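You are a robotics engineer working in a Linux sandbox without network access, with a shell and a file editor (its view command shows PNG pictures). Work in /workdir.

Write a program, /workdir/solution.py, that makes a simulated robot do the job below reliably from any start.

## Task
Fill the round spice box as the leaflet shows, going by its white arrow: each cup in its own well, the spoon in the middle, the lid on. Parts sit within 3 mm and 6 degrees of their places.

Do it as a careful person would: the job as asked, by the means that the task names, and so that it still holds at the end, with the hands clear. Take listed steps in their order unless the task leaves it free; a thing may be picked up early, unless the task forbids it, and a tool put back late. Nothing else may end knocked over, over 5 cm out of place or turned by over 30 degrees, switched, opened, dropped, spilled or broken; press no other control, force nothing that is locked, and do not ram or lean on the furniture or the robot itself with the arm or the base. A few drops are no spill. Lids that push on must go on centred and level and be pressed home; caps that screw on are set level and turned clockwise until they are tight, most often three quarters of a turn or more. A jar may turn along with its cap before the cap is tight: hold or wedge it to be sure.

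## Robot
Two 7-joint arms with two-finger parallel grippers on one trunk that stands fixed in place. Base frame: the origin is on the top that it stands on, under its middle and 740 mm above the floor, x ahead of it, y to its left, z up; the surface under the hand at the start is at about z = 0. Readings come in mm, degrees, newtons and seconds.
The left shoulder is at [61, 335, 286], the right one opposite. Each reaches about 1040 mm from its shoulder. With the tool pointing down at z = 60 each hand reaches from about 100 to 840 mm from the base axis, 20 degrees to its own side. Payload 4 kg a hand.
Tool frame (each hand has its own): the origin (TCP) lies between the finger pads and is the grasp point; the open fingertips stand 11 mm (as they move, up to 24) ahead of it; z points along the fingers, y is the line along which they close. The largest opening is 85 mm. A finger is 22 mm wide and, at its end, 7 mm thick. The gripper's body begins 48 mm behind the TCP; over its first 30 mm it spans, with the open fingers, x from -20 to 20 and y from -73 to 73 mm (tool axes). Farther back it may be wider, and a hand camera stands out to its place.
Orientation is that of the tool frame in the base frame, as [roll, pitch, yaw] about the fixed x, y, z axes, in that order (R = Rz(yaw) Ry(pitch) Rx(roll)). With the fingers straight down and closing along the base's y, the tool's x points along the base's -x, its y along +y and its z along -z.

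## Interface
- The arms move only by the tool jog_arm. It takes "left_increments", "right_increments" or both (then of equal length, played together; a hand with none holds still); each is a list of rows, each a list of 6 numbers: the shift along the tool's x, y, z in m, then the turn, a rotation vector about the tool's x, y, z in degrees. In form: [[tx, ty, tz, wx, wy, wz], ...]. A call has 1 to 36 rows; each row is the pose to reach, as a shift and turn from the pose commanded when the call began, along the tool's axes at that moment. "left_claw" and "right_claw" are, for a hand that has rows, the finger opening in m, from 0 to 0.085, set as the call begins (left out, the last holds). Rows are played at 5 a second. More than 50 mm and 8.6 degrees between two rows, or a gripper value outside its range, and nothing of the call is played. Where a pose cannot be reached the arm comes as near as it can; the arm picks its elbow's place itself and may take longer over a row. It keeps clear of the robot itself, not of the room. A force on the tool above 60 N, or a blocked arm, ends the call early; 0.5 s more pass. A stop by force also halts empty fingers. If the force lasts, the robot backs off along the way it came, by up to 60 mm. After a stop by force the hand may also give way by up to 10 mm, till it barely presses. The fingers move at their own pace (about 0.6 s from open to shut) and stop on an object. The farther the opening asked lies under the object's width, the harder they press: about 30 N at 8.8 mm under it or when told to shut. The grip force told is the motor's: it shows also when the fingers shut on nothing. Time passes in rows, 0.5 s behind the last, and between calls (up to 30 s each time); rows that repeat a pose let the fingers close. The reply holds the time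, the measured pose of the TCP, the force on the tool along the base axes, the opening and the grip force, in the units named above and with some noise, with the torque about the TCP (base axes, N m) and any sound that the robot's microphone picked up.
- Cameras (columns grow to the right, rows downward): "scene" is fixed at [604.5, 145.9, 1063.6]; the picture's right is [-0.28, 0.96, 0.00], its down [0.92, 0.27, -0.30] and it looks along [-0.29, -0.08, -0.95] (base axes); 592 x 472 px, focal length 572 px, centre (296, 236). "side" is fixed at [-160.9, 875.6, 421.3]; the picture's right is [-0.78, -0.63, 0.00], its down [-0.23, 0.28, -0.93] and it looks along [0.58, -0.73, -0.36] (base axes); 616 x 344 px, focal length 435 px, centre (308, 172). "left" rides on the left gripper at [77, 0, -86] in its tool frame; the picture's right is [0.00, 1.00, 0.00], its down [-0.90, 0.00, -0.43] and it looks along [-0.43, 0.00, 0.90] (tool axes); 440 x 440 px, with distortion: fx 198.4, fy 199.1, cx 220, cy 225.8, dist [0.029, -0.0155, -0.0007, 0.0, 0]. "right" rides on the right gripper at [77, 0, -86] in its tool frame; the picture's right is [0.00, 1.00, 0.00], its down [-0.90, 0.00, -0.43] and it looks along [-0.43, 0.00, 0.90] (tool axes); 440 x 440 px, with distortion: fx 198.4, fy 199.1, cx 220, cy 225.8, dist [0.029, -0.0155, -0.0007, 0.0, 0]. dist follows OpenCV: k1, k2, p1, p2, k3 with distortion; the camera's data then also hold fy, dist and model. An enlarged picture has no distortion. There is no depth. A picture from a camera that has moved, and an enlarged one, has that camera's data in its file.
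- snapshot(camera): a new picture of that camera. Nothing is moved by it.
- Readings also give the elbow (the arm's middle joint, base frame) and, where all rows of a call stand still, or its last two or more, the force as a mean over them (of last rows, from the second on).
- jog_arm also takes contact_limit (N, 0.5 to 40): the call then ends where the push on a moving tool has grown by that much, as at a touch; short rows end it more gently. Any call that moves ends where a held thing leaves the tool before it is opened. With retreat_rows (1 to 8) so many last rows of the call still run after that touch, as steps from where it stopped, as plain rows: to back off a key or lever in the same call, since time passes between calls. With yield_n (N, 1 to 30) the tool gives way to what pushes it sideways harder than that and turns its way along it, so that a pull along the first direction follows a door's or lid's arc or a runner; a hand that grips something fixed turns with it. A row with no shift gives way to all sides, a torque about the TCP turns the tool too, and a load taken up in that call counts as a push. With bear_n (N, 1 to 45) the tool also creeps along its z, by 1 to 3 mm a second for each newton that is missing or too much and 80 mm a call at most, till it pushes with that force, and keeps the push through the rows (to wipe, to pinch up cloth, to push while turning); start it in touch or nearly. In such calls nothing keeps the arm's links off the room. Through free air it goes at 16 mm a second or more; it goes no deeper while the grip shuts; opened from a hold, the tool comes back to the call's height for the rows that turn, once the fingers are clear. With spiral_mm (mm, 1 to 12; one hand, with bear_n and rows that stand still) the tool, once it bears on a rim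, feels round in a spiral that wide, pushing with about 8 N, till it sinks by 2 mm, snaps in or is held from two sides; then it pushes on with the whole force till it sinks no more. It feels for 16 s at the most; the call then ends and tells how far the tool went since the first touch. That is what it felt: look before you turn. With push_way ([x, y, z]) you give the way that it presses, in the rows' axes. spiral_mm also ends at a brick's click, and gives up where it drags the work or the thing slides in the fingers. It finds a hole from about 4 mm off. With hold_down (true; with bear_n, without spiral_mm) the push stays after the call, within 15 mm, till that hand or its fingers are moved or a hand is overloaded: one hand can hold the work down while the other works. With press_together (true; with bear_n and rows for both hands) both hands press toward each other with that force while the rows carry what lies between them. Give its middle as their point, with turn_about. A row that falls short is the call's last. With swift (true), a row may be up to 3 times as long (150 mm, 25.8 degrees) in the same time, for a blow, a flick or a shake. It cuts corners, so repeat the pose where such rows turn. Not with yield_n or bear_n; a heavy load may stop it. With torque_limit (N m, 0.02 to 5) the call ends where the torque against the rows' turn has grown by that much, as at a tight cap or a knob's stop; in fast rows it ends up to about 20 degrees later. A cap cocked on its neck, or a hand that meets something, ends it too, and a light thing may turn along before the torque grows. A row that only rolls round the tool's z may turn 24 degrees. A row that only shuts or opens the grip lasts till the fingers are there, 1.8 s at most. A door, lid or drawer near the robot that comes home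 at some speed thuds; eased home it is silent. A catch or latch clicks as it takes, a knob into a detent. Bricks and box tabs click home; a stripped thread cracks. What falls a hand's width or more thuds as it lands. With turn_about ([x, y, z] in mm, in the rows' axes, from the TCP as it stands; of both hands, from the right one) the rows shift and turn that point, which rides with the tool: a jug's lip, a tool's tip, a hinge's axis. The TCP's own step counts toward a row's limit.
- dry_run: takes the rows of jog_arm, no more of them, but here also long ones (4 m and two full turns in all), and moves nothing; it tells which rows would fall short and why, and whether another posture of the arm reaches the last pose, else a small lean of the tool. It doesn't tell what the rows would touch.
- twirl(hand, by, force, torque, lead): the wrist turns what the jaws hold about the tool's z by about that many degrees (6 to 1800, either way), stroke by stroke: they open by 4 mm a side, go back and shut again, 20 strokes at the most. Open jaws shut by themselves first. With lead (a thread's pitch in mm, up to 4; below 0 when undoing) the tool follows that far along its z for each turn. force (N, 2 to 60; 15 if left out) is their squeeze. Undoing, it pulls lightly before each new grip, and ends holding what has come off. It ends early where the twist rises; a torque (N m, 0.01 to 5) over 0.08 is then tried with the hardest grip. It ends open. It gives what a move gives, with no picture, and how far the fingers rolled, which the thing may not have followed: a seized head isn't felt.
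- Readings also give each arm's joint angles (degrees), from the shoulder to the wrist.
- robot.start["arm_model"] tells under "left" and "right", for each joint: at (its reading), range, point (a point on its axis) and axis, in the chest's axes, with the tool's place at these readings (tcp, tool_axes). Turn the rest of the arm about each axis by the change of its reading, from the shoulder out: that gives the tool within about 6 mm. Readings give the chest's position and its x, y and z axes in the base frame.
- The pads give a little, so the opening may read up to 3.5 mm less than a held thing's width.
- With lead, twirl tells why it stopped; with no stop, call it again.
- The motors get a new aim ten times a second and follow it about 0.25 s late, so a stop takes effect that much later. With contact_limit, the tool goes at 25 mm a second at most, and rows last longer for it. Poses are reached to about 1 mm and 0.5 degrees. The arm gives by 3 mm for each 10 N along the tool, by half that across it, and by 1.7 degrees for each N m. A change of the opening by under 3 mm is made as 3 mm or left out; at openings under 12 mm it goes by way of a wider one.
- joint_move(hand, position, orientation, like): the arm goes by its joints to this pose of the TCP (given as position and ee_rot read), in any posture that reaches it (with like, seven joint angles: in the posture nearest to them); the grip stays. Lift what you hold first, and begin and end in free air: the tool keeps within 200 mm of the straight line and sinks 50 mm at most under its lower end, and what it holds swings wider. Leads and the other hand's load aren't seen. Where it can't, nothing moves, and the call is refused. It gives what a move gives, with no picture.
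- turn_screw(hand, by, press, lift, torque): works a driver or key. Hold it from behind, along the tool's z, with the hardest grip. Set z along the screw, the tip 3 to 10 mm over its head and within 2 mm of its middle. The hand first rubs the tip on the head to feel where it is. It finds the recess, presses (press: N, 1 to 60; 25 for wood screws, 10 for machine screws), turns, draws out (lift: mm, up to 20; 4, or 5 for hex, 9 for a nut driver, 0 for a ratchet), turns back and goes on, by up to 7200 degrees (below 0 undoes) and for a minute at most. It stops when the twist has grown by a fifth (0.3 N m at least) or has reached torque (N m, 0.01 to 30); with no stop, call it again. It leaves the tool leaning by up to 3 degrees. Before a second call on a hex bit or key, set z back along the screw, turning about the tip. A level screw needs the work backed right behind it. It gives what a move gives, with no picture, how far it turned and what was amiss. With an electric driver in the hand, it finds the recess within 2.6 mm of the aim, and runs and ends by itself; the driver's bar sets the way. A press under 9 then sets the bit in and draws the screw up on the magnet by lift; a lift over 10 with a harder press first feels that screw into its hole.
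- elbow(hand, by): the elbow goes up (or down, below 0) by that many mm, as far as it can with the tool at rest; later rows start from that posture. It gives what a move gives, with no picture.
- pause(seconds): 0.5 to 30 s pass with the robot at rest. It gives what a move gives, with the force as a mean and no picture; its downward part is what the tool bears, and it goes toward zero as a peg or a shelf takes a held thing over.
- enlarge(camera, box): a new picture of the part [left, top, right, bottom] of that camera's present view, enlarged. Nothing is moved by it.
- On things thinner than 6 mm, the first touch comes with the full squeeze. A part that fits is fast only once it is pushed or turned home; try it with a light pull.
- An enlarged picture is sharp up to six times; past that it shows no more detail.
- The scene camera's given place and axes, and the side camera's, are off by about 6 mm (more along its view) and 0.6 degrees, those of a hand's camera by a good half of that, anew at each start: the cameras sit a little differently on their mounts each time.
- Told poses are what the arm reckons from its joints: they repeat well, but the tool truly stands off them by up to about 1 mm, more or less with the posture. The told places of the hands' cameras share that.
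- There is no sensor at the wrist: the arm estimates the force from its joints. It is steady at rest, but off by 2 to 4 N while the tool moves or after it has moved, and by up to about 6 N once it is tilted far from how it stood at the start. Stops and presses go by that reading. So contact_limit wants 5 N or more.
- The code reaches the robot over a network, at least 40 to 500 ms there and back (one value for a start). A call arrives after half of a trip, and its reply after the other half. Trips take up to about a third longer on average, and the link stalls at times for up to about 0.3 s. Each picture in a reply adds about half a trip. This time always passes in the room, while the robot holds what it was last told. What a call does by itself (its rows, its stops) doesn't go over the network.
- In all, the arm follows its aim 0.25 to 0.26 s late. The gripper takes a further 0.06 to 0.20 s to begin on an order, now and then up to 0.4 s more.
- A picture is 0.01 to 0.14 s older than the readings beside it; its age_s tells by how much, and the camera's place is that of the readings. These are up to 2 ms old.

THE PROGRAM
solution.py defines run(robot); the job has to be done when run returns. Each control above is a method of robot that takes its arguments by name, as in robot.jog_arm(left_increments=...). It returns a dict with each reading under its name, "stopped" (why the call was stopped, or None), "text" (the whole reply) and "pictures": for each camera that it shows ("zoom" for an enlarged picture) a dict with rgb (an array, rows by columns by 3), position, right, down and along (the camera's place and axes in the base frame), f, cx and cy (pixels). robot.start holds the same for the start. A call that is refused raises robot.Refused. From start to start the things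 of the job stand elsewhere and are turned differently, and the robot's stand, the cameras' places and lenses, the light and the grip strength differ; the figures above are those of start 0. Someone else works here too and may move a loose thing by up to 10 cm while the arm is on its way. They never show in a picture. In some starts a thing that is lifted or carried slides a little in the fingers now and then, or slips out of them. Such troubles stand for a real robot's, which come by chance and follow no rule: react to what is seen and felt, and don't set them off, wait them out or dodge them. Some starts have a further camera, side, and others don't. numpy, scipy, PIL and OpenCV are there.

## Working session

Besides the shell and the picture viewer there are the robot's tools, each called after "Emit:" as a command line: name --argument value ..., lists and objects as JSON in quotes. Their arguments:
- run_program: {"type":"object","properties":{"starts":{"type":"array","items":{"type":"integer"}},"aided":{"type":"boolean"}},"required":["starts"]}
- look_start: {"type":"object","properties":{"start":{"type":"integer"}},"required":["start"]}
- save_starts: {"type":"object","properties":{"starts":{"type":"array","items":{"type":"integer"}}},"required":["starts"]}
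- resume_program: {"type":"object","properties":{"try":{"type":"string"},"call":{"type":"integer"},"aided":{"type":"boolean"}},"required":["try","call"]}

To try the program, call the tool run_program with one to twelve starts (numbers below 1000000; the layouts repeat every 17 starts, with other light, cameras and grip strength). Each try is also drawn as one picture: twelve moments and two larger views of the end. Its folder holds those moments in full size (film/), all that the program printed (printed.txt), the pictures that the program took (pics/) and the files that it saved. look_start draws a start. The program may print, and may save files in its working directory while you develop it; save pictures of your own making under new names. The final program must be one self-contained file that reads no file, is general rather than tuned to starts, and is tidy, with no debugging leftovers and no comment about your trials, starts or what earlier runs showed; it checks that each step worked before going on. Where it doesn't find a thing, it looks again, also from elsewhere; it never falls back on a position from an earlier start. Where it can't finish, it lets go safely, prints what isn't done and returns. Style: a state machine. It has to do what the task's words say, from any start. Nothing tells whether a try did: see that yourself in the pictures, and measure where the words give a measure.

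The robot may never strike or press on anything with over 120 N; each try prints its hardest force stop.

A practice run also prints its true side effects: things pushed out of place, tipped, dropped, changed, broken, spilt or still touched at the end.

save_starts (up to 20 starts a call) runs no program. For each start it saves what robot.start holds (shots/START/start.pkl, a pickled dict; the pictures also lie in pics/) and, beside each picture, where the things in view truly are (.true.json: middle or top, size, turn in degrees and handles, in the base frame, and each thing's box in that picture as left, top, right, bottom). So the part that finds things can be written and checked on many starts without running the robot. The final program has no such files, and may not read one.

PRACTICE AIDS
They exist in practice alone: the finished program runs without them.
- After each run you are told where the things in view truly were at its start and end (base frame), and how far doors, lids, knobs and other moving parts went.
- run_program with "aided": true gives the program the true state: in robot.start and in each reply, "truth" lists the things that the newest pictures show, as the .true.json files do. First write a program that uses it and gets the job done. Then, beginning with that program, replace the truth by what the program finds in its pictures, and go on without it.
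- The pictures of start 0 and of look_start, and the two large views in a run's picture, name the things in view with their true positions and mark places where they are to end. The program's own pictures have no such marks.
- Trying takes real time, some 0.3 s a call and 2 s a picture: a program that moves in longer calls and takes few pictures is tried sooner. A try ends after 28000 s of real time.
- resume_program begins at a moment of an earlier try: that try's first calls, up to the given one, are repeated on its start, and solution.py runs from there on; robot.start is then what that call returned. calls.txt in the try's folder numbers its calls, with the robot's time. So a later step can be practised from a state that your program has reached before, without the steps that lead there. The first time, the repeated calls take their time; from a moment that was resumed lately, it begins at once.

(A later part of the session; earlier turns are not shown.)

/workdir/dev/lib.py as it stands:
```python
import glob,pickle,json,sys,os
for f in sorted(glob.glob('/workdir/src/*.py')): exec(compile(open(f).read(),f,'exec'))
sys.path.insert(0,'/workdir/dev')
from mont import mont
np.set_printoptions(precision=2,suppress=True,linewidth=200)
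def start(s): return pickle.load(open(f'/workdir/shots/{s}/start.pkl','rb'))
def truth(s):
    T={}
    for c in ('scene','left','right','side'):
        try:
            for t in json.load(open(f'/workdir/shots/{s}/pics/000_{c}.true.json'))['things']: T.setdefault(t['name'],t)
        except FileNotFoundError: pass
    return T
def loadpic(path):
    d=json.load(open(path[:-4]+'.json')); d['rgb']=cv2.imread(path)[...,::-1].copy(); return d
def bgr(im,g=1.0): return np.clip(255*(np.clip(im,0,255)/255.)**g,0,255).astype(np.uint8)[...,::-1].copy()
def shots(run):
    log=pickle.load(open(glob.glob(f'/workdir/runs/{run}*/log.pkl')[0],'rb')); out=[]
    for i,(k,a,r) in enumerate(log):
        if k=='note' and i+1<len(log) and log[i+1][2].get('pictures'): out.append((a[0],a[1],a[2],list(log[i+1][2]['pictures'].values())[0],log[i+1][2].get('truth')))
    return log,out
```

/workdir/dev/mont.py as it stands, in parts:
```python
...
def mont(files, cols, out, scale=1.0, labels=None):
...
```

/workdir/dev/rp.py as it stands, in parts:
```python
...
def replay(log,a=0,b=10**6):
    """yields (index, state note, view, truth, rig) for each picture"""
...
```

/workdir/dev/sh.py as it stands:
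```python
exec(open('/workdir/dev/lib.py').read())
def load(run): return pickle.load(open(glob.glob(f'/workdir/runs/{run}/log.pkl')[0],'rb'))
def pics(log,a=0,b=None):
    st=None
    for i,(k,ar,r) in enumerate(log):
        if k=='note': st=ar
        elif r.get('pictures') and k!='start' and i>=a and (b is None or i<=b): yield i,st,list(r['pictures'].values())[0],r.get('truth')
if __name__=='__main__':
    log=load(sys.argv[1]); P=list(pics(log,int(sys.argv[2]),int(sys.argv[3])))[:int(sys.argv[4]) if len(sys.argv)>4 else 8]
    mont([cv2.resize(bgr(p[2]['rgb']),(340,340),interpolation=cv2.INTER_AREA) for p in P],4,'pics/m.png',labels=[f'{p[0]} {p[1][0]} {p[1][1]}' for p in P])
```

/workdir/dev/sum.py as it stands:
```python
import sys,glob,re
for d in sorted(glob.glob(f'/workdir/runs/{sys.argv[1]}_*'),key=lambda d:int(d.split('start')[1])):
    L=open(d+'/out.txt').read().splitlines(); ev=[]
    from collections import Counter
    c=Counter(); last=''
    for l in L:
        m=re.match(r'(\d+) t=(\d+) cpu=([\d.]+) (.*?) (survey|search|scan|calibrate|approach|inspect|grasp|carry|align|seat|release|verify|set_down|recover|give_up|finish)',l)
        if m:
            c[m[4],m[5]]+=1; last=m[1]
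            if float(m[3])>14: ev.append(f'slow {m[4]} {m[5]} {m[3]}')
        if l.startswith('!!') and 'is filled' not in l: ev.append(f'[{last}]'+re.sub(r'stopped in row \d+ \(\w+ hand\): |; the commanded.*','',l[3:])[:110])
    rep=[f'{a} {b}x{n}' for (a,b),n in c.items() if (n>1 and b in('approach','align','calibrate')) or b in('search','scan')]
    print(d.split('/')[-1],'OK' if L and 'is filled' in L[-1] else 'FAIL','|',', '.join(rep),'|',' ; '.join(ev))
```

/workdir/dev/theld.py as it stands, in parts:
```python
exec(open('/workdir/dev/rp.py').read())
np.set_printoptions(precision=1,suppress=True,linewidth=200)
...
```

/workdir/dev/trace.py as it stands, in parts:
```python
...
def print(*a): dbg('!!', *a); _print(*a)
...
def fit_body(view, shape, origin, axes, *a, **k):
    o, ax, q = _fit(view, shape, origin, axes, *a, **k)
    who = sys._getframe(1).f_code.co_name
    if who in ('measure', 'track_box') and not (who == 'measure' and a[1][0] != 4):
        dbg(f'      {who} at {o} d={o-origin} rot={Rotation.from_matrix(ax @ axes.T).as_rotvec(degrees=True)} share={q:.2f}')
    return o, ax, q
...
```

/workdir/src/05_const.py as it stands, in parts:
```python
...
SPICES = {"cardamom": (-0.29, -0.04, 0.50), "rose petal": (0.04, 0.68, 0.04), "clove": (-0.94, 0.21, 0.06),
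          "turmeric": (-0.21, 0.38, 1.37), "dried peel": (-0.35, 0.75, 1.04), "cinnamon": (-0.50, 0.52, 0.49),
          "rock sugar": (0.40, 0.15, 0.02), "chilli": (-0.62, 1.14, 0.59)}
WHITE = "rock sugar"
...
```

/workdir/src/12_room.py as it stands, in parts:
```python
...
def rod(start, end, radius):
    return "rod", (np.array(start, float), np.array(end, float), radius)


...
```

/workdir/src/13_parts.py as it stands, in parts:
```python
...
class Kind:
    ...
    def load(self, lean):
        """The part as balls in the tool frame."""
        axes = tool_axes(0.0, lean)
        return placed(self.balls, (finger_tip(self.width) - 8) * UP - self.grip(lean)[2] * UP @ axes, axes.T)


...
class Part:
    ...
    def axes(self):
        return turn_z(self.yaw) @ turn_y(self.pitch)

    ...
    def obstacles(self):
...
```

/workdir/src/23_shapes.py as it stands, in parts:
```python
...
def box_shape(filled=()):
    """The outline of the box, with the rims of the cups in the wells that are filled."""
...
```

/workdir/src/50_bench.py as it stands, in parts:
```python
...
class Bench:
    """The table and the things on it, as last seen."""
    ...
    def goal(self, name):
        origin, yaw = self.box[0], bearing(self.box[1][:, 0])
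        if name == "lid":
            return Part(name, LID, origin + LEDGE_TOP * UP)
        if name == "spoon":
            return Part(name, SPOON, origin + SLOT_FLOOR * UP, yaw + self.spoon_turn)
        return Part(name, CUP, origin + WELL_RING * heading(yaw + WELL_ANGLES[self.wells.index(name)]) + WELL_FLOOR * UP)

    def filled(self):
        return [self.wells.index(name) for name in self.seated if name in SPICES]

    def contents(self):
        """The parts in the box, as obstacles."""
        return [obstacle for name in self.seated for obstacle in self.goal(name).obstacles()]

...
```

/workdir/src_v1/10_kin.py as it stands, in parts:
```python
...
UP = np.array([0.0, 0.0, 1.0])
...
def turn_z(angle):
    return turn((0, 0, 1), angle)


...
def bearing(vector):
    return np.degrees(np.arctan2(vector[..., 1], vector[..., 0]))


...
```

Emit:
run_program --starts '[308,309,310,311,312,313,314,315,316]' --aided true

```text
start 308: the program ran to its end; ended at 444 s after 245 calls; force stops 0; side effects: none; picture: runs/023_start308/film.png
truly, at the start (base frame, mm): spice box middle [348.0, -49.0, 10.0], turned -96.0 degrees; turmeric cup middle [116.0, 227.0, 16.0], turned 167.0 degrees; clove cup middle [470.0, 304.0, 20.0], turned -90.0 degrees; rose petal cup middle [196.0, 335.0, 16.0], turned -81.0 degrees; cardamom cup middle [399.0, 319.0, 20.0], turned 128.0 degrees; chilli cup middle [470.0, 222.0, 20.0], turned -90.0 degrees; rock sugar cup middle [306.0, 222.0, 20.0], turned -90.0 degrees; cinnamon cup middle [388.0, 140.0, 20.0], turned -90.0 degrees; dried peel cup middle [459.0, 149.0, 20.0], turned 2.0 degrees; spice spoon middle [388.0, 222.0, 18.0], turned -90.0 degrees; clear lid middle [378.0, -313.0, 31.0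], turned -95.0 degrees; spice box leaflet middle [625.0, -66.0, 133.0], turned -89.0 degrees; napkin middle [315.0, 443.0, 20.0], its own corners [[324.0, 457.0, 1.0], [218.0, 387.0, 3.0], [215.0, 483.0, 8.0], [319.0, 418.0, 54.0]], 19% lying open; cup tray middle [388.0, 222.0, 7.0], turned -90.0 degrees
truly, at the end (base frame, mm): spice box middle [348.0, -49.0, 10.0], turned -96.0 degrees; turmeric cup middle [371.0, -124.0, 24.0], turned -101.0 degrees; clove cup middle [417.0, -86.0, 24.0], turned -100.0 degrees; rose petal cup middle [423.0, -28.0, 24.0], turned -117.0 degrees; cardamom cup middle [386.0, 20.0, 24.0], turned 81.0 degrees; chilli cup middle [326.0, 26.0, 24.0], turned -88.0 degrees; rock sugar cup middle [280.0, -10.0, 24.0], turned -144.0 degrees; cinnamon cup middle [273.0, -70.0, 24.0], turned -92.0 degrees; dried peel cup middle [311.0, -117.0, 24.0], turned -38.0 degrees; spice spoon middle [349.0, -49.0, 22.0], turned -97.0 degrees; clear lid middle [348.0, -49.0, 43.0], turned -44.0 degrees; napkin middle [315.0, 443.0, 20.0], its own corners [[324.0, 457.0, 1.0], [218.0, 387.0, 3.0], [215.0, 483.0, 8.0], [319.0, 418.0, 54.0]], 19% lying open; cup tray middle [388.0, 222.0, 7.0], turned -90.0 degrees
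turmeric: stopped in row 6 (left hand): the held thing left the tool; the commanded pose is now the measured one
The box is filled and its lid is on.

start 309: the program ran to its end; ended at 558 s after 254 calls; force stops 0; side effects: none; picture: runs/023_start309/film.png
truly, at the start (base frame, mm): spice box middle [356.0, -60.0, 10.0], turned -90.0 degrees; turmeric cup middle [294.0, 140.0, 20.0], turned -113.0 degrees; clove cup middle [470.0, 304.0, 20.0], turned -90.0 degrees; rose petal cup middle [171.0, 363.0, 16.0], turned 0.0 degrees; cardamom cup middle [356.0, 310.0, 20.0], turned 162.0 degrees; chilli cup middle [442.0, 238.0, 20.0], turned 76.0 degrees; rock sugar cup middle [306.0, 222.0, 20.0], turned -90.0 degrees; cinnamon cup middle [388.0, 140.0, 20.0], turned -90.0 degrees; dried peel cup middle [470.0, 140.0, 20.0], turned -90.0 degrees; spice spoon middle [388.0, 222.0, 18.0], turned -90.0 degrees; clear lid middle [390.0, -309.0, 31.0], turned -92.0 degrees; napkin middle [315.0, 443.0, 20.0], its own corners [[324.0, 457.0, 1.0], [218.0, 387.0, 3.0], [215.0, 483.0, 8.0], [319.0, 418.0, 54.0]], 19% lying open; spice box leaflet middle [634.0, -24.0, 133.0], turned -90.0 degrees; cup tray middle [388.0, 222.0, 7.0], turned -90.0 degrees; letter tray middle [598.0, 417.0, -168.0], turned -90.0 degrees
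truly, at the end (base frame, mm): spice box middle [356.0, -60.0, 10.0], turned -90.0 degrees; turmeric cup middle [386.0, -132.0, 24.0], turned -125.0 degrees; clove cup middle [428.0, -90.0, 24.0], turned -96.0 degrees; rose petal cup middle [428.0, -30.0, 24.0], turned -2.0 degrees; cardamom cup middle [386.0, 12.0, 24.0], turned 124.0 degrees; chilli cup middle [326.0, 12.0, 24.0], turned 69.0 degrees; rock sugar cup middle [284.0, -30.0, 24.0], turned -141.0 degrees; cinnamon cup middle [285.0, -90.0, 24.0], turned -175.0 degrees; dried peel cup middle [326.0, -132.0, 24.0], turned -130.0 degrees; spice spoon middle [357.0, -60.0, 22.0], turned -90.0 degrees; clear lid middle [356.0, -59.0, 43.0], turned -50.0 degrees; napkin middle [315.0, 443.0, 20.0], its own corners [[324.0, 457.0, 1.0], [218.0, 387.0, 3.0], [215.0, 483.0, 8.0], [319.0, 418.0, 54.0]], 19% lying open; cup tray middle [388.0, 222.0, 7.0], turned -90.0 degrees
rock sugar: it did not go all the way down
rock sugar: it did not go all the way down
rock sugar: stopped in row 7 (left hand): the held thing left the tool; the commanded pose is now the measured one
The box is filled and its lid is on.

start 310: the program ran to its end; ended at 413 s after 236 calls; force stops 0; side effects: none; picture: runs/023_start310/film.png
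truly, at the start (base frame, mm): spice box middle [372.0, -49.0, 10.0], turned -95.0 degrees; turmeric cup middle [138.0, 134.0, 16.0], turned -60.0 degrees; clove cup middle [470.0, 304.0, 20.0], turned -90.0 degrees; rose petal cup middle [164.0, 254.0, 16.0], turned -98.0 degrees; cardamom cup middle [405.0, 304.0, 20.0], turned -94.0 degrees; chilli cup middle [470.0, 222.0, 20.0], turned -90.0 degrees; rock sugar cup middle [312.0, 195.0, 20.0], turned -103.0 degrees; cinnamon cup middle [388.0, 140.0, 20.0], turned -90.0 degrees; dried peel cup middle [470.0, 140.0, 20.0], turned -90.0 degrees; spice spoon middle [388.0, 222.0, 18.0], turned -90.0 degrees; clear lid middle [371.0, -311.0, 31.0], turned -95.0 degrees; cup tray middle [388.0, 222.0, 7.0], turned -90.0 degrees; spice box leaflet middle [620.0, -48.0, 133.0], turned -90.0 degrees; napkin middle [315.0, 443.0, 20.0], its own corners [[324.0, 457.0, 1.0], [218.0, 387.0, 3.0], [215.0, 483.0, 8.0], [319.0, 418.0, 54.0]], 19% lying open; letter i tile middle [536.0, 417.0, -159.0], turned -90.0 degrees; letter p tile middle [536.0, 469.0, -159.0], turned -90.0 degrees
truly, at the end (base frame, mm): spice box middle [372.0, -51.0, 10.0], turned -94.0 degrees; turmeric cup middle [397.0, -124.0, 24.0], turned 45.0 degrees; clove cup middle [442.0, -86.0, 24.0], turned -98.0 degrees; rose petal cup middle [446.0, -26.0, 24.0], turned -86.0 degrees; cardamom cup middle [408.0, 19.0, 24.0], turned -116.0 degrees; chilli cup middle [470.0, 222.0, 20.0], turned -90.0 degrees; rock sugar cup middle [312.0, 195.0, 20.0], turned -103.0 degrees; cinnamon cup middle [150.0, -80.0, 16.0], turned 166.0 degrees; dried peel cup middle [337.0, -120.0, 24.0], turned -131.0 degrees; spice spoon middle [388.0, 222.0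, 18.0], turned -90.0 degrees; clear lid middle [371.0, -311.0, 31.0], turned -95.0 degrees; napkin middle [315.0, 443.0, 20.0], its own corners [[324.0, 457.0, 1.0], [218.0, 387.0, 3.0], [215.0, 483.0, 8.0], [319.0, 418.0, 54.0]], 19% lying open; cup tray middle [388.0, 222.0, 7.0], turned -90.0 degrees
cinnamon: the left arm fell short
cinnamon: the left arm fell short
cinnamon: the left arm fell short
cinnamon: the left arm fell short
cinnamon: the left arm fell short
cinnamon: the left arm fell short
cinnamon: the left arm fell short
cinnamon: the left arm fell short
cinnamon: the left arm fell short
cinnamon: the left arm fell short
cinnamon: the left arm fell short
cinnamon: the left arm fell short
cinnamon: the left arm fell short
cinnamon: the left arm fell short
cinnamon: the left arm fell short
cinnamon: the left arm fell short
cinnamon: the left arm fell short
cinnamon: the left arm fell short
cinnamon: the left arm fell short
cinnamon: the left arm fell short
Not done: cinnamon, rock sugar, chilli, spoon, lid

start 311: the program ran to its end; ended at 499 s after 231 calls; force stops 0; side effects: none; picture: runs/023_start311/film.png
truly, at the start (base frame, mm): spice box middle [377.0, -49.0, 10.0], turned -88.0 degrees; turmeric cup middle [170.0, 120.0, 16.0], turned -54.0 degrees; clove cup middle [470.0, 304.0, 20.0], turned -90.0 degrees; rose petal cup middle [177.0, 315.0, 16.0], turned 73.0 degrees; cardamom cup middle [388.0, 304.0, 20.0], turned -90.0 degrees; chilli cup middle [439.0, 230.0, 20.0], turned -90.0 degrees; rock sugar cup middle [306.0, 222.0, 20.0], turned -90.0 degrees; cinnamon cup middle [400.0, 132.0, 20.0], turned 148.0 degrees; dried peel cup middle [470.0, 140.0, 20.0], turned -90.0 degrees; spice spoon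 middle [388.0, 222.0, 18.0], turned -90.0 degrees; clear lid middle [359.0, -317.0, 31.0], turned -87.0 degrees; cup tray middle [388.0, 222.0, 7.0], turned -90.0 degrees; napkin middle [315.0, 443.0, 20.0], its own corners [[324.0, 457.0, 1.0], [218.0, 387.0, 3.0], [215.0, 483.0, 8.0], [319.0, 418.0, 54.0]], 19% lying open; spice box leaflet middle [620.0, -48.0, 133.0], turned -90.0 degrees
truly, at the end (base frame, mm): spice box middle [376.0, -48.0, 10.0], turned -87.0 degrees; turmeric cup middle [410.0, -119.0, 24.0], turned 43.0 degrees; clove cup middle [450.0, -75.0, 24.0], turned -106.0 degrees; rose petal cup middle [447.0, -15.0, 24.0], turned -159.0 degrees; cardamom cup middle [403.0, 25.0, 24.0], turned -125.0 degrees; chilli cup middle [343.0, 22.0, 24.0], turned -75.0 degrees; rock sugar cup middle [303.0, -21.0, 24.0], turned -132.0 degrees; cinnamon cup middle [306.0, -82.0, 24.0], turned 148.0 degrees; dried peel cup middle [350.0, -122.0, 24.0], turned -110.0 degrees; spice spoon middle [377.0, -49.0, 22.0], turned -87.0 degrees; clear lid middle [376.0, -47.0, 43.0], turned -41.0 degrees; napkin middle [315.0, 443.0, 20.0], its own corners [[324.0, 457.0, 1.0], [218.0, 387.0, 3.0], [215.0, 483.0, 8.0], [319.0, 418.0, 54.0]], 19% lying open; cup tray middle [388.0, 222.0, 7.0], turned -90.0 degrees
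The box is filled and its lid is on.

start 312: the program ran to its end; ended at 578 s after 258 calls; force stops 0; side effects: none; picture: runs/023_start312/film.png
truly, at the start (base frame, mm): spice box middle [374.0, -144.0, 10.0], turned -49.0 degrees; turmeric cup middle [-16.0, -101.0, 16.0], turned 115.0 degrees; clove cup middle [188.0, 194.0, 20.0], turned -45.0 degrees; rose petal cup middle [-106.0, 14.0, 16.0], turned -35.0 degrees; cardamom cup middle [130.0, 136.0, 20.0], turned -45.0 degrees; chilli cup middle [247.0, 148.0, 20.0], turned -28.0 degrees; rock sugar cup middle [130.0, 20.0, 20.0], turned -45.0 degrees; cinnamon cup middle [246.0, 20.0, 20.0], turned -45.0 degrees; dried peel cup middle [304.0, 78.0, 20.0], turned -45.0 degrees; spice spoon middle [188.0, 78.0, 18.0], turned -45.0 degrees; clear lid middle [570.0, -304.0, 31.0], turned -45.0 degrees; spice box leaflet middle [543.0, 51.0, 133.0], turned -45.0 degrees; cup tray middle [188.0, 78.0, 7.0], turned -45.0 degrees
truly, at the end (base frame, mm): spice box middle [374.0, -144.0, 10.0], turned -49.0 degrees; turmeric cup middle [444.0, -180.0, 24.0], turned -7.0 degrees; clove cup middle [448.0, -120.0, 24.0], turned -17.0 degrees; rose petal cup middle [409.0, -74.0, 24.0], turned -34.0 degrees; cardamom cup middle [349.0, -70.0, 24.0], turned -11.0 degrees; chilli cup middle [304.0, -109.0, 24.0], turned 32.0 degrees; rock sugar cup middle [299.0, -169.0, 24.0], turned -53.0 degrees; cinnamon cup middle [339.0, -214.0, 24.0], turned -39.0 degrees; dried peel cup middle [398.0, -219.0, 24.0], turned -101.0 degrees; spice spoon middle [374.0, -144.0, 22.0], turned -49.0 degrees; clear lid middle [374.0, -145.0, 43.0], turned -13.0 degrees
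rose petal: the right arm has no clear way
The box is filled and its lid is on.

start 313: the program ran to its end; ended at 547 s after 244 calls; force stops 0; side effects: none; picture: runs/023_start313/film.png
truly, at the start (base frame, mm): spice box middle [374.0, -53.0, 10.0], turned -97.0 degrees; turmeric cup middle [306.0, 140.0, 20.0], turned -90.0 degrees; clove cup middle [470.0, 304.0, 20.0], turned -90.0 degrees; rose petal cup middle [176.0, 358.0, 16.0], turned -173.0 degrees; cardamom cup middle [388.0, 304.0, 20.0], turned -90.0 degrees; chilli cup middle [470.0, 222.0, 20.0], turned -90.0 degrees; rock sugar cup middle [298.0, 270.0, 20.0], turned -150.0 degrees; cinnamon cup middle [404.0, 125.0, 20.0], turned -10.0 degrees; dried peel cup middle [470.0, 140.0, 20.0], turned -90.0 degrees; spice spoon middle [388.0, 222.0, 18.0], turned -90.0 degrees; clear lid middle [386.0, -315.0, 31.0], turned -88.0 degrees; spice box leaflet middle [632.0, -29.0, 133.0], turned -90.0 degrees; napkin middle [315.0, 443.0, 20.0], its own corners [[324.0, 457.0, 1.0], [218.0, 387.0, 3.0], [215.0, 483.0, 8.0], [319.0, 418.0, 54.0]], 19% lying open; cup tray middle [388.0, 222.0, 7.0], turned -90.0 degrees; letter p tile middle [536.0, 469.0, -159.0], turned -90.0 degrees; letter i tile middle [536.0, 417.0, -159.0], turned -90.0 degrees
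truly, at the end (base frame, mm): spice box middle [374.0, -53.0, 10.0], turned -97.0 degrees; turmeric cup middle [395.0, -129.0, 24.0], turned -112.0 degrees; clove cup middle [442.0, -92.0, 24.0], turned -88.0 degrees; rose petal cup middle [449.0, -33.0, 24.0], turned -64.0 degrees; cardamom cup middle [412.0, 15.0, 24.0], turned -126.0 degrees; chilli cup middle [352.0, 22.0, 24.0], turned -121.0 degrees; rock sugar cup middle [306.0, -16.0, 24.0], turned 152.0 degrees; cinnamon cup middle [299.0, -74.0, 24.0], turned -31.0 degrees; dried peel cup middle [335.0, -121.0, 24.0], turned -133.0 degrees; spice spoon middle [374.0, -53.0, 22.0], turned -97.0 degrees; clear lid middle [374.0, -54.0, 43.0], turned -42.0 degrees; napkin middle [315.0, 443.0, 20.0], its own corners [[324.0, 457.0, 1.0], [218.0, 387.0, 3.0], [215.0, 483.0, 8.0], [319.0, 418.0, 54.0]], 19% lying open; cup tray middle [388.0, 222.0, 7.0], turned -90.0 degrees
chilli: stopped in row 7 (left hand): the held thing left the tool; the commanded pose is now the measured one
The box is filled and its lid is on.

start 314: the program ran to its end; ended at 470 s after 233 calls; force stops 0; side effects: none; picture: runs/023_start314/film.png
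truly, at the start (base frame, mm): spice box middle [357.0, -75.0, 10.0], turned -90.0 degrees; turmeric cup middle [153.0, 259.0, 16.0], turned -34.0 degrees; clove cup middle [465.0, 316.0, 20.0], turned -91.0 degrees; rose petal cup middle [301.0, 318.0, 20.0], turned -91.0 degrees; cardamom cup middle [383.0, 317.0, 20.0], turned -91.0 degrees; chilli cup middle [464.0, 234.0, 20.0], turned -91.0 degrees; rock sugar cup middle [300.0, 236.0, 20.0], turned -91.0 degrees; cinnamon cup middle [381.0, 139.0, 20.0], turned -144.0 degrees; dried peel cup middle [463.0, 152.0, 20.0], turned -91.0 degrees; spice spoon middle [382.0, 235.0, 18.0], turned -91.0 degrees; clear lid middle [388.0, -318.0, 31.0], turned -90.0 degrees; spice box leaflet middle [631.0, -33.0, 133.0], turned -91.0 degrees; napkin middle [315.0, 443.0, 20.0], its own corners [[324.0, 457.0, 1.0], [218.0, 387.0, 3.0], [215.0, 483.0, 8.0], [319.0, 418.0, 54.0]], 19% lying open; cup tray middle [382.0, 235.0, 7.0], turned -91.0 degrees; letter p tile middle [536.0, 469.0, -159.0], turned -90.0 degrees; letter i tile middle [536.0, 417.0, -159.0], turned -90.0 degrees
truly, at the end (base frame, mm): spice box middle [357.0, -75.0, 10.0], turned -90.0 degrees; turmeric cup middle [386.0, -147.0, 24.0], turned 55.0 degrees; clove cup middle [429.0, -105.0, 24.0], turned -97.0 degrees; rose petal cup middle [429.0, -46.0, 24.0], turned -149.0 degrees; cardamom cup middle [387.0, -3.0, 24.0], turned -125.0 degrees; chilli cup middle [327.0, -3.0, 24.0], turned -147.0 degrees; rock sugar cup middle [285.0, -45.0, 24.0], turned -9.0 degrees; cinnamon cup middle [285.0, -105.0, 24.0], turned 142.0 degrees; dried peel cup middle [327.0, -147.0, 24.0], turned -139.0 degrees; spice spoon middle [357.0, -76.0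, 22.0], turned -90.0 degrees; clear lid middle [356.0, -75.0, 43.0], turned -44.0 degrees; napkin middle [315.0, 443.0, 20.0], its own corners [[324.0, 457.0, 1.0], [218.0, 387.0, 3.0], [215.0, 483.0, 8.0], [319.0, 418.0, 54.0]], 19% lying open; cup tray middle [382.0, 235.0, 7.0], turned -91.0 degrees
The box is filled and its lid is on.

start 315: the program ran to its end; ended at 442 s after 237 calls; force stops 0; side effects: none; picture: runs/023_start315/film.png
truly, at the start (base frame, mm): spice box middle [303.0, -108.0, 10.0], turned -86.0 degrees; turmeric cup middle [36.0, 199.0, 16.0], turned 86.0 degrees; clove cup middle [416.0, 247.0, 20.0], turned -91.0 degrees; rose petal cup middle [175.0, 254.0, 16.0], turned -133.0 degrees; cardamom cup middle [352.0, 246.0, 20.0], turned 3.0 degrees; chilli cup middle [414.0, 165.0, 20.0], turned -91.0 degrees; rock sugar cup middle [274.0, 160.0, 20.0], turned 146.0 degrees; cinnamon cup middle [331.0, 85.0, 20.0], turned -91.0 degrees; dried peel cup middle [421.0, 67.0, 20.0], turned -162.0 degrees; spice spoon middle [332.0, 167.0, 18.0], turned -91.0 degrees; clear lid middle [338.0, -368.0, 31.0], turned -90.0 degrees; spice box leaflet middle [575.0, -84.0, 133.0], turned -90.0 degrees; cup tray middle [333.0, 167.0, 7.0], turned -91.0 degrees; napkin middle [265.0, 393.0, 20.0], its own corners [[274.0, 407.0, 1.0], [168.0, 337.0, 3.0], [165.0, 433.0, 8.0], [269.0, 368.0, 54.0]], 19% lying open
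truly, at the end (base frame, mm): spice box middle [302.0, -107.0, 10.0], turned -86.0 degrees; turmeric cup middle [337.0, -177.0, 24.0], turned -136.0 degrees; clove cup middle [376.0, -132.0, 24.0], turned -87.0 degrees; rose petal cup middle [372.0, -72.0, 24.0], turned -117.0 degrees; cardamom cup middle [327.0, -33.0, 24.0], turned -27.0 degrees; chilli cup middle [267.0, -38.0, 24.0], turned -167.0 degrees; rock sugar cup middle [228.0, -82.0, 24.0], turned -171.0 degrees; cinnamon cup middle [232.0, -143.0, 24.0], turned 133.0 degrees; dried peel cup middle [277.0, -182.0, 24.0], turned -133.0 degrees; spice spoon middle [301.0, -107.0, 22.0], turned -85.0 degrees; clear lid middle [303.0, -107.0, 43.0], turned -26.0 degrees; napkin middle [265.0, 393.0, 20.0], its own corners [[274.0, 407.0, 1.0], [168.0, 337.0, 3.0], [165.0, 433.0, 8.0], [269.0, 368.0, 54.0]], 19% lying open; cup tray middle [333.0, 167.0, 7.0], turned -91.0 degrees
The box is filled and its lid is on.

start 316: the program ran to its end; ended at 458 s after 233 calls; force stops 0; side effects: none; picture: runs/023_start316/film.png
truly, at the start (base frame, mm): spice box middle [302.0, -145.0, 10.0], turned -92.0 degrees; turmeric cup middle [256.0, 40.0, 20.0], turned -90.0 degrees; clove cup middle [420.0, 204.0, 20.0], turned -90.0 degrees; rose petal cup middle [162.0, 191.0, 16.0], turned -29.0 degrees; cardamom cup middle [339.0, 219.0, 20.0], turned -93.0 degrees; chilli cup middle [420.0, 122.0, 20.0], turned -90.0 degrees; rock sugar cup middle [177.0, 95.0, 16.0], turned -67.0 degrees; cinnamon cup middle [338.0, 40.0, 20.0], turned -90.0 degrees; dried peel cup middle [420.0, 40.0, 20.0], turned -90.0 degrees; spice spoon middle [338.0, 122.0, 18.0], turned -90.0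 degrees; clear lid middle [324.0, -405.0, 31.0], turned -91.0 degrees; spice box leaflet middle [570.0, -148.0, 133.0], turned -90.0 degrees; cup tray middle [338.0, 122.0, 7.0], turned -90.0 degrees; napkin middle [265.0, 343.0, 20.0], its own corners [[274.0, 357.0, 1.0], [168.0, 287.0, 3.0], [165.0, 383.0, 8.0], [269.0, 318.0, 54.0]], 19% lying open
truly, at the end (base frame, mm): spice box middle [303.0, -146.0, 10.0], turned -92.0 degrees; turmeric cup middle [331.0, -218.0, 24.0], turned -95.0 degrees; clove cup middle [374.0, -177.0, 24.0], turned -98.0 degrees; rose petal cup middle [376.0, -117.0, 24.0], turned 5.0 degrees; cardamom cup middle [335.0, -74.0, 24.0], turned -115.0 degrees; chilli cup middle [274.0, -72.0, 24.0], turned -86.0 degrees; rock sugar cup middle [232.0, -115.0, 24.0], turned -63.0 degrees; cinnamon cup middle [230.0, -173.0, 24.0], turned -54.0 degrees; dried peel cup middle [270.0, -217.0, 24.0], turned 52.0 degrees; spice spoon middle [303.0, -145.0, 22.0], turned -92.0 degrees; clear lid middle [303.0, -145.0, 43.0], turned -23.0 degrees; napkin middle [265.0, 343.0, 20.0], its own corners [[274.0, 357.0, 1.0], [168.0, 287.0, 3.0], [165.0, 383.0, 8.0], [269.0, 318.0, 54.0]], 19% lying open; cup tray middle [338.0, 122.0, 7.0], turned -90.0 degrees
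The box is filled and its lid is on.
```

```bash
cd /workdir; export OMP_NUM_THREADS=1; python3 dev/sum.py 023 | cut -c1-300; awk '/cinnamon approach/{f=1} f' runs/023_start310/out.txt | cut -c1-150 | head -24; echo; awk '/rock sugar approach/{f=1} /chilli approach/{f=0} f' runs/023_start309/out.txt | cut -c1-150; python3 - <<'E'
exec(open('dev/rp.py').read())
log=load('023_start310')
n=0
for i,(k,a,r) in enumerate(log):
    if k=='note': st=a
    elif k!='start' and st[1]=='cinnamon' and k in('jog_arm','joint_move','dry_run') and n<14:
        n+=1; print(i,st[0],k,r.get('left_position'),r.get('left_ee_rot'),r.get('left_joint angles'),r.get('left_wrist_force'),r['text'][:100] if k=='dry_run' else '', len(a.get('left_increments',[])))
E
```

```text
023_start308 OK | turmeric approachx2, spoon alignx2 | [118]turmeric: the held thing left the tool
023_start309 OK | rock sugar approachx2, rock sugar alignx3 | [212]rock sugar: it did not go all the way down ; [221]rock sugar: it did not go all the way down ; [228]rock sugar: the held thing left the tool
023_start310 FAIL | rose petal approachx2, cinnamon alignx20 | [190]cinnamon: the left arm fell short ; [199]cinnamon: the left arm fell short ; [208]cinnamon: the left arm fell short ; [217]cinnamon: the left arm fell short ; [226]cinnamon: the left arm fell short ; [235]cinnamon: the left arm fell
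023_start311 OK | rose petal approachx2 | 
023_start312 OK | rose petal searchx1, rose petal approachx2, lid approachx2 | [75]rose petal: the right arm has no clear way
023_start313 OK | chilli approachx2 | [236]chilli: the held thing left the tool
023_start314 OK | rose petal approachx2 | 
023_start315 OK | spoon approachx2 | 
023_start316 OK | rose petal approachx2, turmeric approachx2 | 
172 t=227 cpu=1.1 cinnamon approach [387.7 140.8  38.4 290.    0. ] lean 0 CUP crowd 4 cost 45
      measure at [388.5 139.9   4.1] d=[ 0.1 -0.2  0.4] rot=[-0. -0. -0.] share=1.00
175 t=227 cpu=1.0 cinnamon inspect [388.5 139.8   4.1] yaw -72 pitch 0
      measure at [388.5 139.7   4. ] d=[ 0. -0. -0.] rot=[-0. -0. -0.] share=1.00
178 t=237 cpu=0.1 cinnamon grasp 
184 t=244 cpu=1.2 cinnamon carry 
      track_box at [371.9 -48.7  -0.1] d=[ 0.2  0.3 -0.1] rot=[-0.  -0.  -0.3] share=0.63
      held at [ 336.8 -118.1   53.8] d=[-0.8  0.1  0.1] rot=[ 0.1  0.4 -0. ]
187 t=244 cpu=0.3 cinnamon align 
190 t=246 cpu=0.0 cinnamon seat [ 0.9 -1.1 30.5] w 48.0
!! cinnamon: the left arm fell short
192 t=248 cpu=0.0 cinnamon recover 
194 t=251 cpu=1.6 cinnamon carry 
      track_box at [372.2 -48.7  -0. ] d=[ 0.3 -0.  -0. ] rot=[-0. -0. -0.] share=0.60
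      held at [ 336.5 -117.7   55.3] d=[-0.1 -0.1  1.1] rot=[-0.   0.1  0. ]
196 t=251 cpu=0.3 cinnamon align 
199 t=254 cpu=0.0 cinnamon seat [ 0.3 -0.4 30.9] w 48.0
!! cinnamon: the left arm fell short
201 t=256 cpu=0.0 cinnamon recover 
203 t=258 cpu=1.6 cinnamon carry 
      track_box at [372.  -49.1  -0.1] d=[-0.2 -0.3 -0.1] rot=[-0.  -0.   0.1] share=0.62
      held at [ 336.8 -118.    55.6] d=[ 0.  -0.1  0.6] rot=[-0.2 -0.1  0. ]
205 t=258 cpu=0.3 cinnamon align 
208 t=261 cpu=0.0 cinnamon seat [ 0.6 -0.5 31.1] w 48.0

197 t=307 cpu=1.2 rock sugar approach [306.  224.8  38.4 260.    0. ] lean 0 CUP crowd 5 cost 103
      measure at [306.1 221.5   6.6] d=[-0.1 -0.4  0.9] rot=[0.1 0.2 0. ] share=0.90
200 t=307 cpu=0.7 rock sugar inspect [306.3 221.1   6.6] yaw -64 pitch 0
      measure at [306.1 220.9   7.1] d=[ 0.1 -0.1  0. ] rot=[-0.1 -0.1  0. ] share=0.92
203 t=319 cpu=0.1 rock sugar grasp 
209 t=326 cpu=1.7 rock sugar carry 
      track_box at [356.7 -59.9   0.2] d=[-0.2 -0.1  0.2] rot=[-0.  -0.   0.1] share=0.94
      held at [283.5 -32.   53.8] d=[2.8 0.3 0.1] rot=[-0.2 -2.4 -0. ]
212 t=326 cpu=1.0 rock sugar align 
!! rock sugar: it did not go all the way down
215 t=335 cpu=0.0 rock sugar seat [-0.1  0.  45.8] w 47.7
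219 t=338 cpu=1.6 rock sugar carry 
      track_box at [356.7 -59.6   0.2] d=[0.1 0.2 0.2] rot=[-0.  0. -0.] share=0.94
      held at [283.8 -31.2  55.4] d=[-0.  -0.   1.9] rot=[ 0.2  2.3 -0. ]
221 t=338 cpu=0.8 rock sugar align 
!! rock sugar: it did not go all the way down
224 t=347 cpu=0.0 rock sugar seat [ 0.2  0.5 45.7] w 47.7
   # 229 jog_arm stopped: stopped in row 7 (left hand): the held thing left the tool; the commanded pose is now the measured one
228 t=350 cpu=1.7 rock sugar set_down 
!! rock sugar: stopped in row 7 (left hand): the held thing left the tool; the commanded pose is now the measured one
230 t=353 cpu=1.9 rock sugar recover 
235 t=390 cpu=4.4 rock sugar calibrate [-0.73, -1.52, -1.23, -0.13, -0.24, -0.11] [356.4 -60.6   0. ]
249 t=399 cpu=0.9 rock sugar approach [237.5  32.9  37.8 310.    0. ] lean 0 CUP crowd 5 cost 45
      measure at [238.5  35.4   1.8] d=[-0.   0.3 -0. ] rot=[ 0.5 -0.   0. ] share=0.94
252 t=399 cpu=1.3 rock sugar inspect [238.5  34.9   1.8] yaw -90 pitch 0
      measure at [238.6  35.4   1.1] d=[-0.1  0.4 -0.2] rot=[ 0.5 -0.  -0. ] share=0.94
255 t=412 cpu=0.1 rock sugar grasp 
261 t=415 cpu=1.5 rock sugar carry 
      track_box at [356.4 -60.    0.1] d=[0.  0.5 0.1] rot=[-0.  -0.   0.1] share=0.93
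      held at [283.9 -30.4  52.5] d=[-0.4  0.2 -1.8] rot=[-0.2  0.8  0. ]
263 t=415 cpu=0.8 rock sugar align 
266 t=423 cpu=0.0 rock sugar seat [-0.   0.2  0.1] w 48.1
269 t=427 cpu=0.0 rock sugar release 
      track_box at [356.6 -59.9   0. ] d=[0.2 0.1 0. ] rot=[-0. -0.  0.] share=0.92
      measure at [284.5 -30.6   9. ] d=[ 0.1 -0.1  0.5] rot=[ 0.  0. -0.] share=0.75
272 t=427 cpu=0.2 rock sugar verify 
173 approach joint_move [387.6, 141.1, 108.6] [179.9, -0.2, -69.9] [29.0, 25.8, -0.8, 115.9, 0.2, 38.2, 40.0] [0.7, -0.2, 0.8]  0
174 approach jog_arm [387.5, 141.0, 108.6] [179.9, -0.2, -69.9] [29.0, 25.8, -0.8, 115.9, 0.3, 38.2, 40.0] [0.6, -0.1, 0.9]  3
179 grasp jog_arm [388.6, 140.0, 69.7] [179.9, -0.2, -69.9] [29.0, 30.8, -0.9, 117.8, 0.5, 31.4, 39.7] [1.9, -0.8, 1.7]  5
181 grasp jog_arm [388.5, 139.7, 39.7] [179.9, -0.2, -69.9] [29.0, 34.8, -0.9, 118.9, 0.7, 26.1, 39.5] [0.0, -1.3, 1.0]  11
182 grasp jog_arm [388.5, 139.6, 39.9] [179.9, -0.2, -69.9] [29.0, 34.8, -1.0, 118.9, 0.7, 26.2, 39.5] [0.0, -1.2, 1.3]  4
183 grasp jog_arm [388.7, 139.7, 89.7] [179.9, -0.2, -69.9] [28.6, 28.2, -1.4, 116.7, 0.8, 34.9, 39.4] [0.0, -0.2, 0.9]  9
185 carry dry_run None None None None every row is in reach 27
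186 carry jog_arm [335.8, -118.1, 89.5] [-179.9, -0.1, -167.8] [42.4, 45.7, -27.4, 86.3, 23.9, 53.9, 90.9] [0.4, -0.5, 0.8]  27
191 seat jog_arm [335.6, -119.2, 74.2] [-179.8, 0.3, -167.7] [43.0, 46.9, -26.7, 87.1, 24.9, 51.8, 89.8] [-1.5, 5.7, 26.9]  7
193 recover jog_arm [334.7, -118.6, 75.0] [-180.0, -0.1, -167.8] [42.8, 46.9, -27.0, 87.0, 24.7, 52.1, 90.1] [1.6, -1.0, 0.8]  8
195 carry jog_arm [335.7, -117.8, 89.9] [-179.9, -0.1, -168.3] [42.2, 45.7, -27.7, 86.4, 24.2, 53.9, 91.1] [0.6, -0.7, 0.6]  3
200 seat jog_arm [335.5, -118.6, 73.5] [179.8, 0.4, -168.2] [43.1, 47.1, -26.8, 86.9, 25.3, 52.2, 90.0] [-3.3, 6.3, 28.4]  7
202 recover jog_arm [334.7, -118.1, 73.9] [-179.9, 0.0, -168.3] [42.6, 47.0, -27.2, 87.2, 25.1, 51.9, 90.3] [0.1, -1.6, 1.5]  8
204 carry jog_arm [336.0, -118.2, 89.7] [180.0, 0.0, -167.8] [42.2, 45.7, -27.8, 86.3, 24.3, 54.0, 90.5] [0.6, -0.5, 1.1]  3
```

```bash
cd /workdir; export OMP_NUM_THREADS=1; python3 - <<'E'
exec(open('dev/rp.py').read())
log=load('023_start310')
last=None
for i,(k,a,r) in enumerate(log[:200]):
    if k=='note' and a[3]['box']:
        y=bearing(a[3]['box'][1][:,0])
        if last is None or abs(y-last)>1.5: print(i,a[:3],a[3]['box'][0],y)
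        last=y
E
grep -B1 -A8 "dried peel seat" runs/023_start310/out.txt | cut -c1-150; python3 dev/sh.py 023_start310 165 189 8
```

```text
5 ('choose', 'leaflet', 'left') [380.67 -47.93   0.  ] 175.16792350393254
178 ('grasp', 'cinnamon', 'left') [371.71 -48.98   0.  ] -139.8069374141129
159 t=210 cpu=0.2 dried peel align 
162 t=216 cpu=0.0 dried peel seat [ 0.1 -0.1  0.6] w 48.0
165 t=219 cpu=0.0 dried peel release 
      track_box at [371.8 -48.8  -0.1] d=[-0.1 -0.  -0.1] rot=[-0.  -0.   0.1] share=0.89
      measure at [ 335.9 -118.5    8.4] d=[-0.  -0.   0.1] rot=[-0. -0. -0.] share=1.00
168 t=219 cpu=0.3 dried peel verify 
172 t=227 cpu=1.1 cinnamon approach [387.7 140.8  38.4 290.    0. ] lean 0 CUP crowd 4 cost 45
      measure at [388.5 139.9   4.1] d=[ 0.1 -0.2  0.4] rot=[-0. -0. -0.] share=1.00
175 t=227 cpu=1.0 cinnamon inspect [388.5 139.8   4.1] yaw -72 pitch 0
      measure at [388.5 139.7   4. ] d=[ 0. -0. -0.] rot=[-0. -0. -0.] share=1.00
```

View /workdir/pics/m.png

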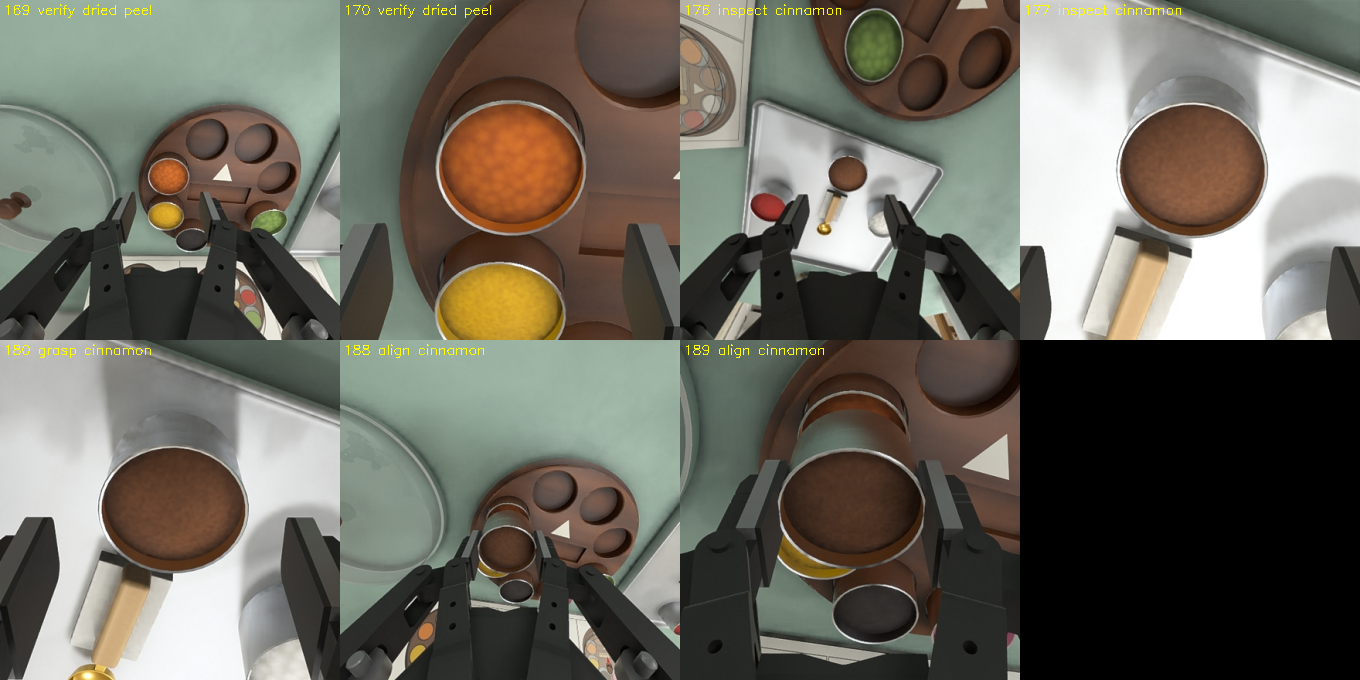

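```bash
cd /workdir; export OMP_NUM_THREADS=1; cat > dev/talias.py <<'E'
exec(open('/workdir/dev/rp.py').read())
def key(n): return {'spoon':'spice spoon','lid':'clear lid'}.get(n,n+' cup')
M=[];S=[]
for d in sorted(sum([glob.glob(f'/workdir/runs/{a}*') for a in sys.argv[1:]],[])):
    run=d.split('/')[-1]; log=load(run); seated=[]; order=list(SPICES)+['spoon','lid']
    for i,st,view,truth,rig in replay(log,1):
        if st[0] in('align','verify') and log[i-1][0]=='note':
            k=order.index(st[1]); o,ax=st[3]['box']
            b=Bench(rig); b.box=o,ax; b.wells=list(SPICES); b.spoon_turn=90; b.seated=order[:k]
            obs=b.contents()
            if st[0]=='verify' and k<9: obs=obs+b.goal(st[1]).obstacles()
            elif k<9: h=rig.hands[st[2]]; f=h.position+h.axes@st[3]['grip'][0]; obs=obs+[rod(f+8*UP,f+24*UP,33)]
            sh=box_shape(b.filled())
            o,ax,s=fit_body([view],sh,o,ax,np.array([6,6,.5,0,0,3]),(8,6,4,3,2,1.5),obs)
            al=[fit_body([view],sh,o,turn_z(45*j)@ax,np.array([1,1,.5,0,0,1]),(1.5,),obs)[2] for j in range(1,8)]
            M.append((round(s-max(al),2),round(s,2),run,i,st[0],st[1]))
M.sort(); print(len(M)); [print(m) for m in M[:30:2]]; print(sorted(m[1] for m in M)[:30])
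E
python3 dev/talias.py 023 021_start221 & 
cat > dev/tslide.py <<'E'
exec(open('/workdir/dev/rp.py').read())
def key(n): return {'spoon':'spice spoon','lid':'clear lid'}.get(n,n+' cup')
ims=[];labs=[]
for d in sorted(sum([glob.glob(f'/workdir/runs/{a}*') for a in sys.argv[1:]],[])):
    run=d.split('/')[-1]; log=load(run); g=None
    for i,(k,a,r) in enumerate(log):
        if k=='note': st=a; continue
        if k=='jog_arm' and st[0] in('grasp','carry'):
            t=[t for t in r.get('truth',[]) if t['name']==key(st[1])]
            if not t: continue
            h=st[2]; ax=Rotation.from_euler('xyz',r[h+'_ee_rot'],degrees=True).as_matrix(); rel=(np.array(t[0]['centre'])-r[h+'_position'])@ax
            if st[0]=='grasp' and h+'_claw' in a: g=rel
            elif g is not None and log[i+1][0]=='note' and log[i+1][1][0]=='align':
                if np.abs(rel-g).max()>1.6 or t[0]['tilt']>1: print(run,i,st[1],np.round(rel-g,1),t[0]['tilt'])
                g=None
        if k=='enlarge' and st[1]==WHITE and st[0] in('inspect','align') and log[i+1][0]=='note' and run[-3:] in('307','309','313','315'):
            ims.append(cv2.resize(bgr(r['pictures']['zoom']['rgb']),(400,400),interpolation=cv2.INTER_AREA)); labs.append(f'{run[-3:]} {i} {st[0]}')
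mont(ims[:12],4,'/workdir/pics/m.png',labels=labs[:12])
E
python3 dev/tslide.py 022 023; wait
```

```text
022_start301 220 rock sugar [-0.5  0.2  0.5] 2
022_start303 71 rose petal [-1.8  0.9  0.3] 0
022_start303 159 turmeric [-2.3 -0.3 -0.3] 0
022_start305 69 rose petal [-2.3  0.   0.4] 1
022_start305 113 clove [0.3 0.1 3.1] 0
022_start305 198 cinnamon [0.  0.3 3.7] 0
022_start307 345 lid [-2.2 -0.1  0.9] 0
023_start308 97 clove [ 0.2 -0.2  5.1] 0
023_start309 183 cinnamon [0.1 0.3 4.1] 0
023_start310 130 turmeric [-0.3  0.5  2. ] 2
023_start311 132 turmeric [-2.   0.5  5. ] 1
023_start312 134 clove [-1.8  0.3  5.6] 0
023_start312 226 cinnamon [0.5 0.2 3.1] 1
023_start312 314 spoon [-0.  -0.   2.1] 2
220
(-0.35, 0.53, '023_start310', 323, 'align', 'cinnamon')
(-0.32, 0.55, '023_start310', 350, 'align', 'cinnamon')
(-0.32, 0.56, '023_start310', 314, 'align', 'cinnamon')
(-0.3, 0.55, '023_start310', 359, 'align', 'cinnamon')
(-0.29, 0.57, '023_start310', 251, 'align', 'cinnamon')
(-0.29, 0.59, '023_start310', 287, 'align', 'cinnamon')
(-0.28, 0.57, '023_start310', 296, 'align', 'cinnamon')
(-0.27, 0.6, '023_start310', 197, 'align', 'cinnamon')
(-0.26, 0.61, '023_start310', 278, 'align', 'cinnamon')
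(-0.25, 0.62, '023_start310', 206, 'align', 'cinnamon')
(-0.04, 0.15, '023_start308', 287, 'align', 'spoon')
(0.0, 0.99, '023_start312', 39, 'align', 'cardamom')
(0.03, 0.87, '023_start314', 143, 'verify', 'turmeric')
(0.05, 0.6, '023_start313', 342, 'verify', 'lid')
(0.06, 0.9, '023_start312', 316, 'align', 'spoon')
[0.15, 0.53, 0.54, 0.55, 0.55, 0.56, 0.56, 0.56, 0.57, 0.57, 0.57, 0.57, 0.58, 0.59, 0.6, 0.6, 0.61, 0.61, 0.61, 0.62, 0.62, 0.62, 0.63, 0.63, 0.65, 0.66, 0.69, 0.72, 0.75, 0.77]
```

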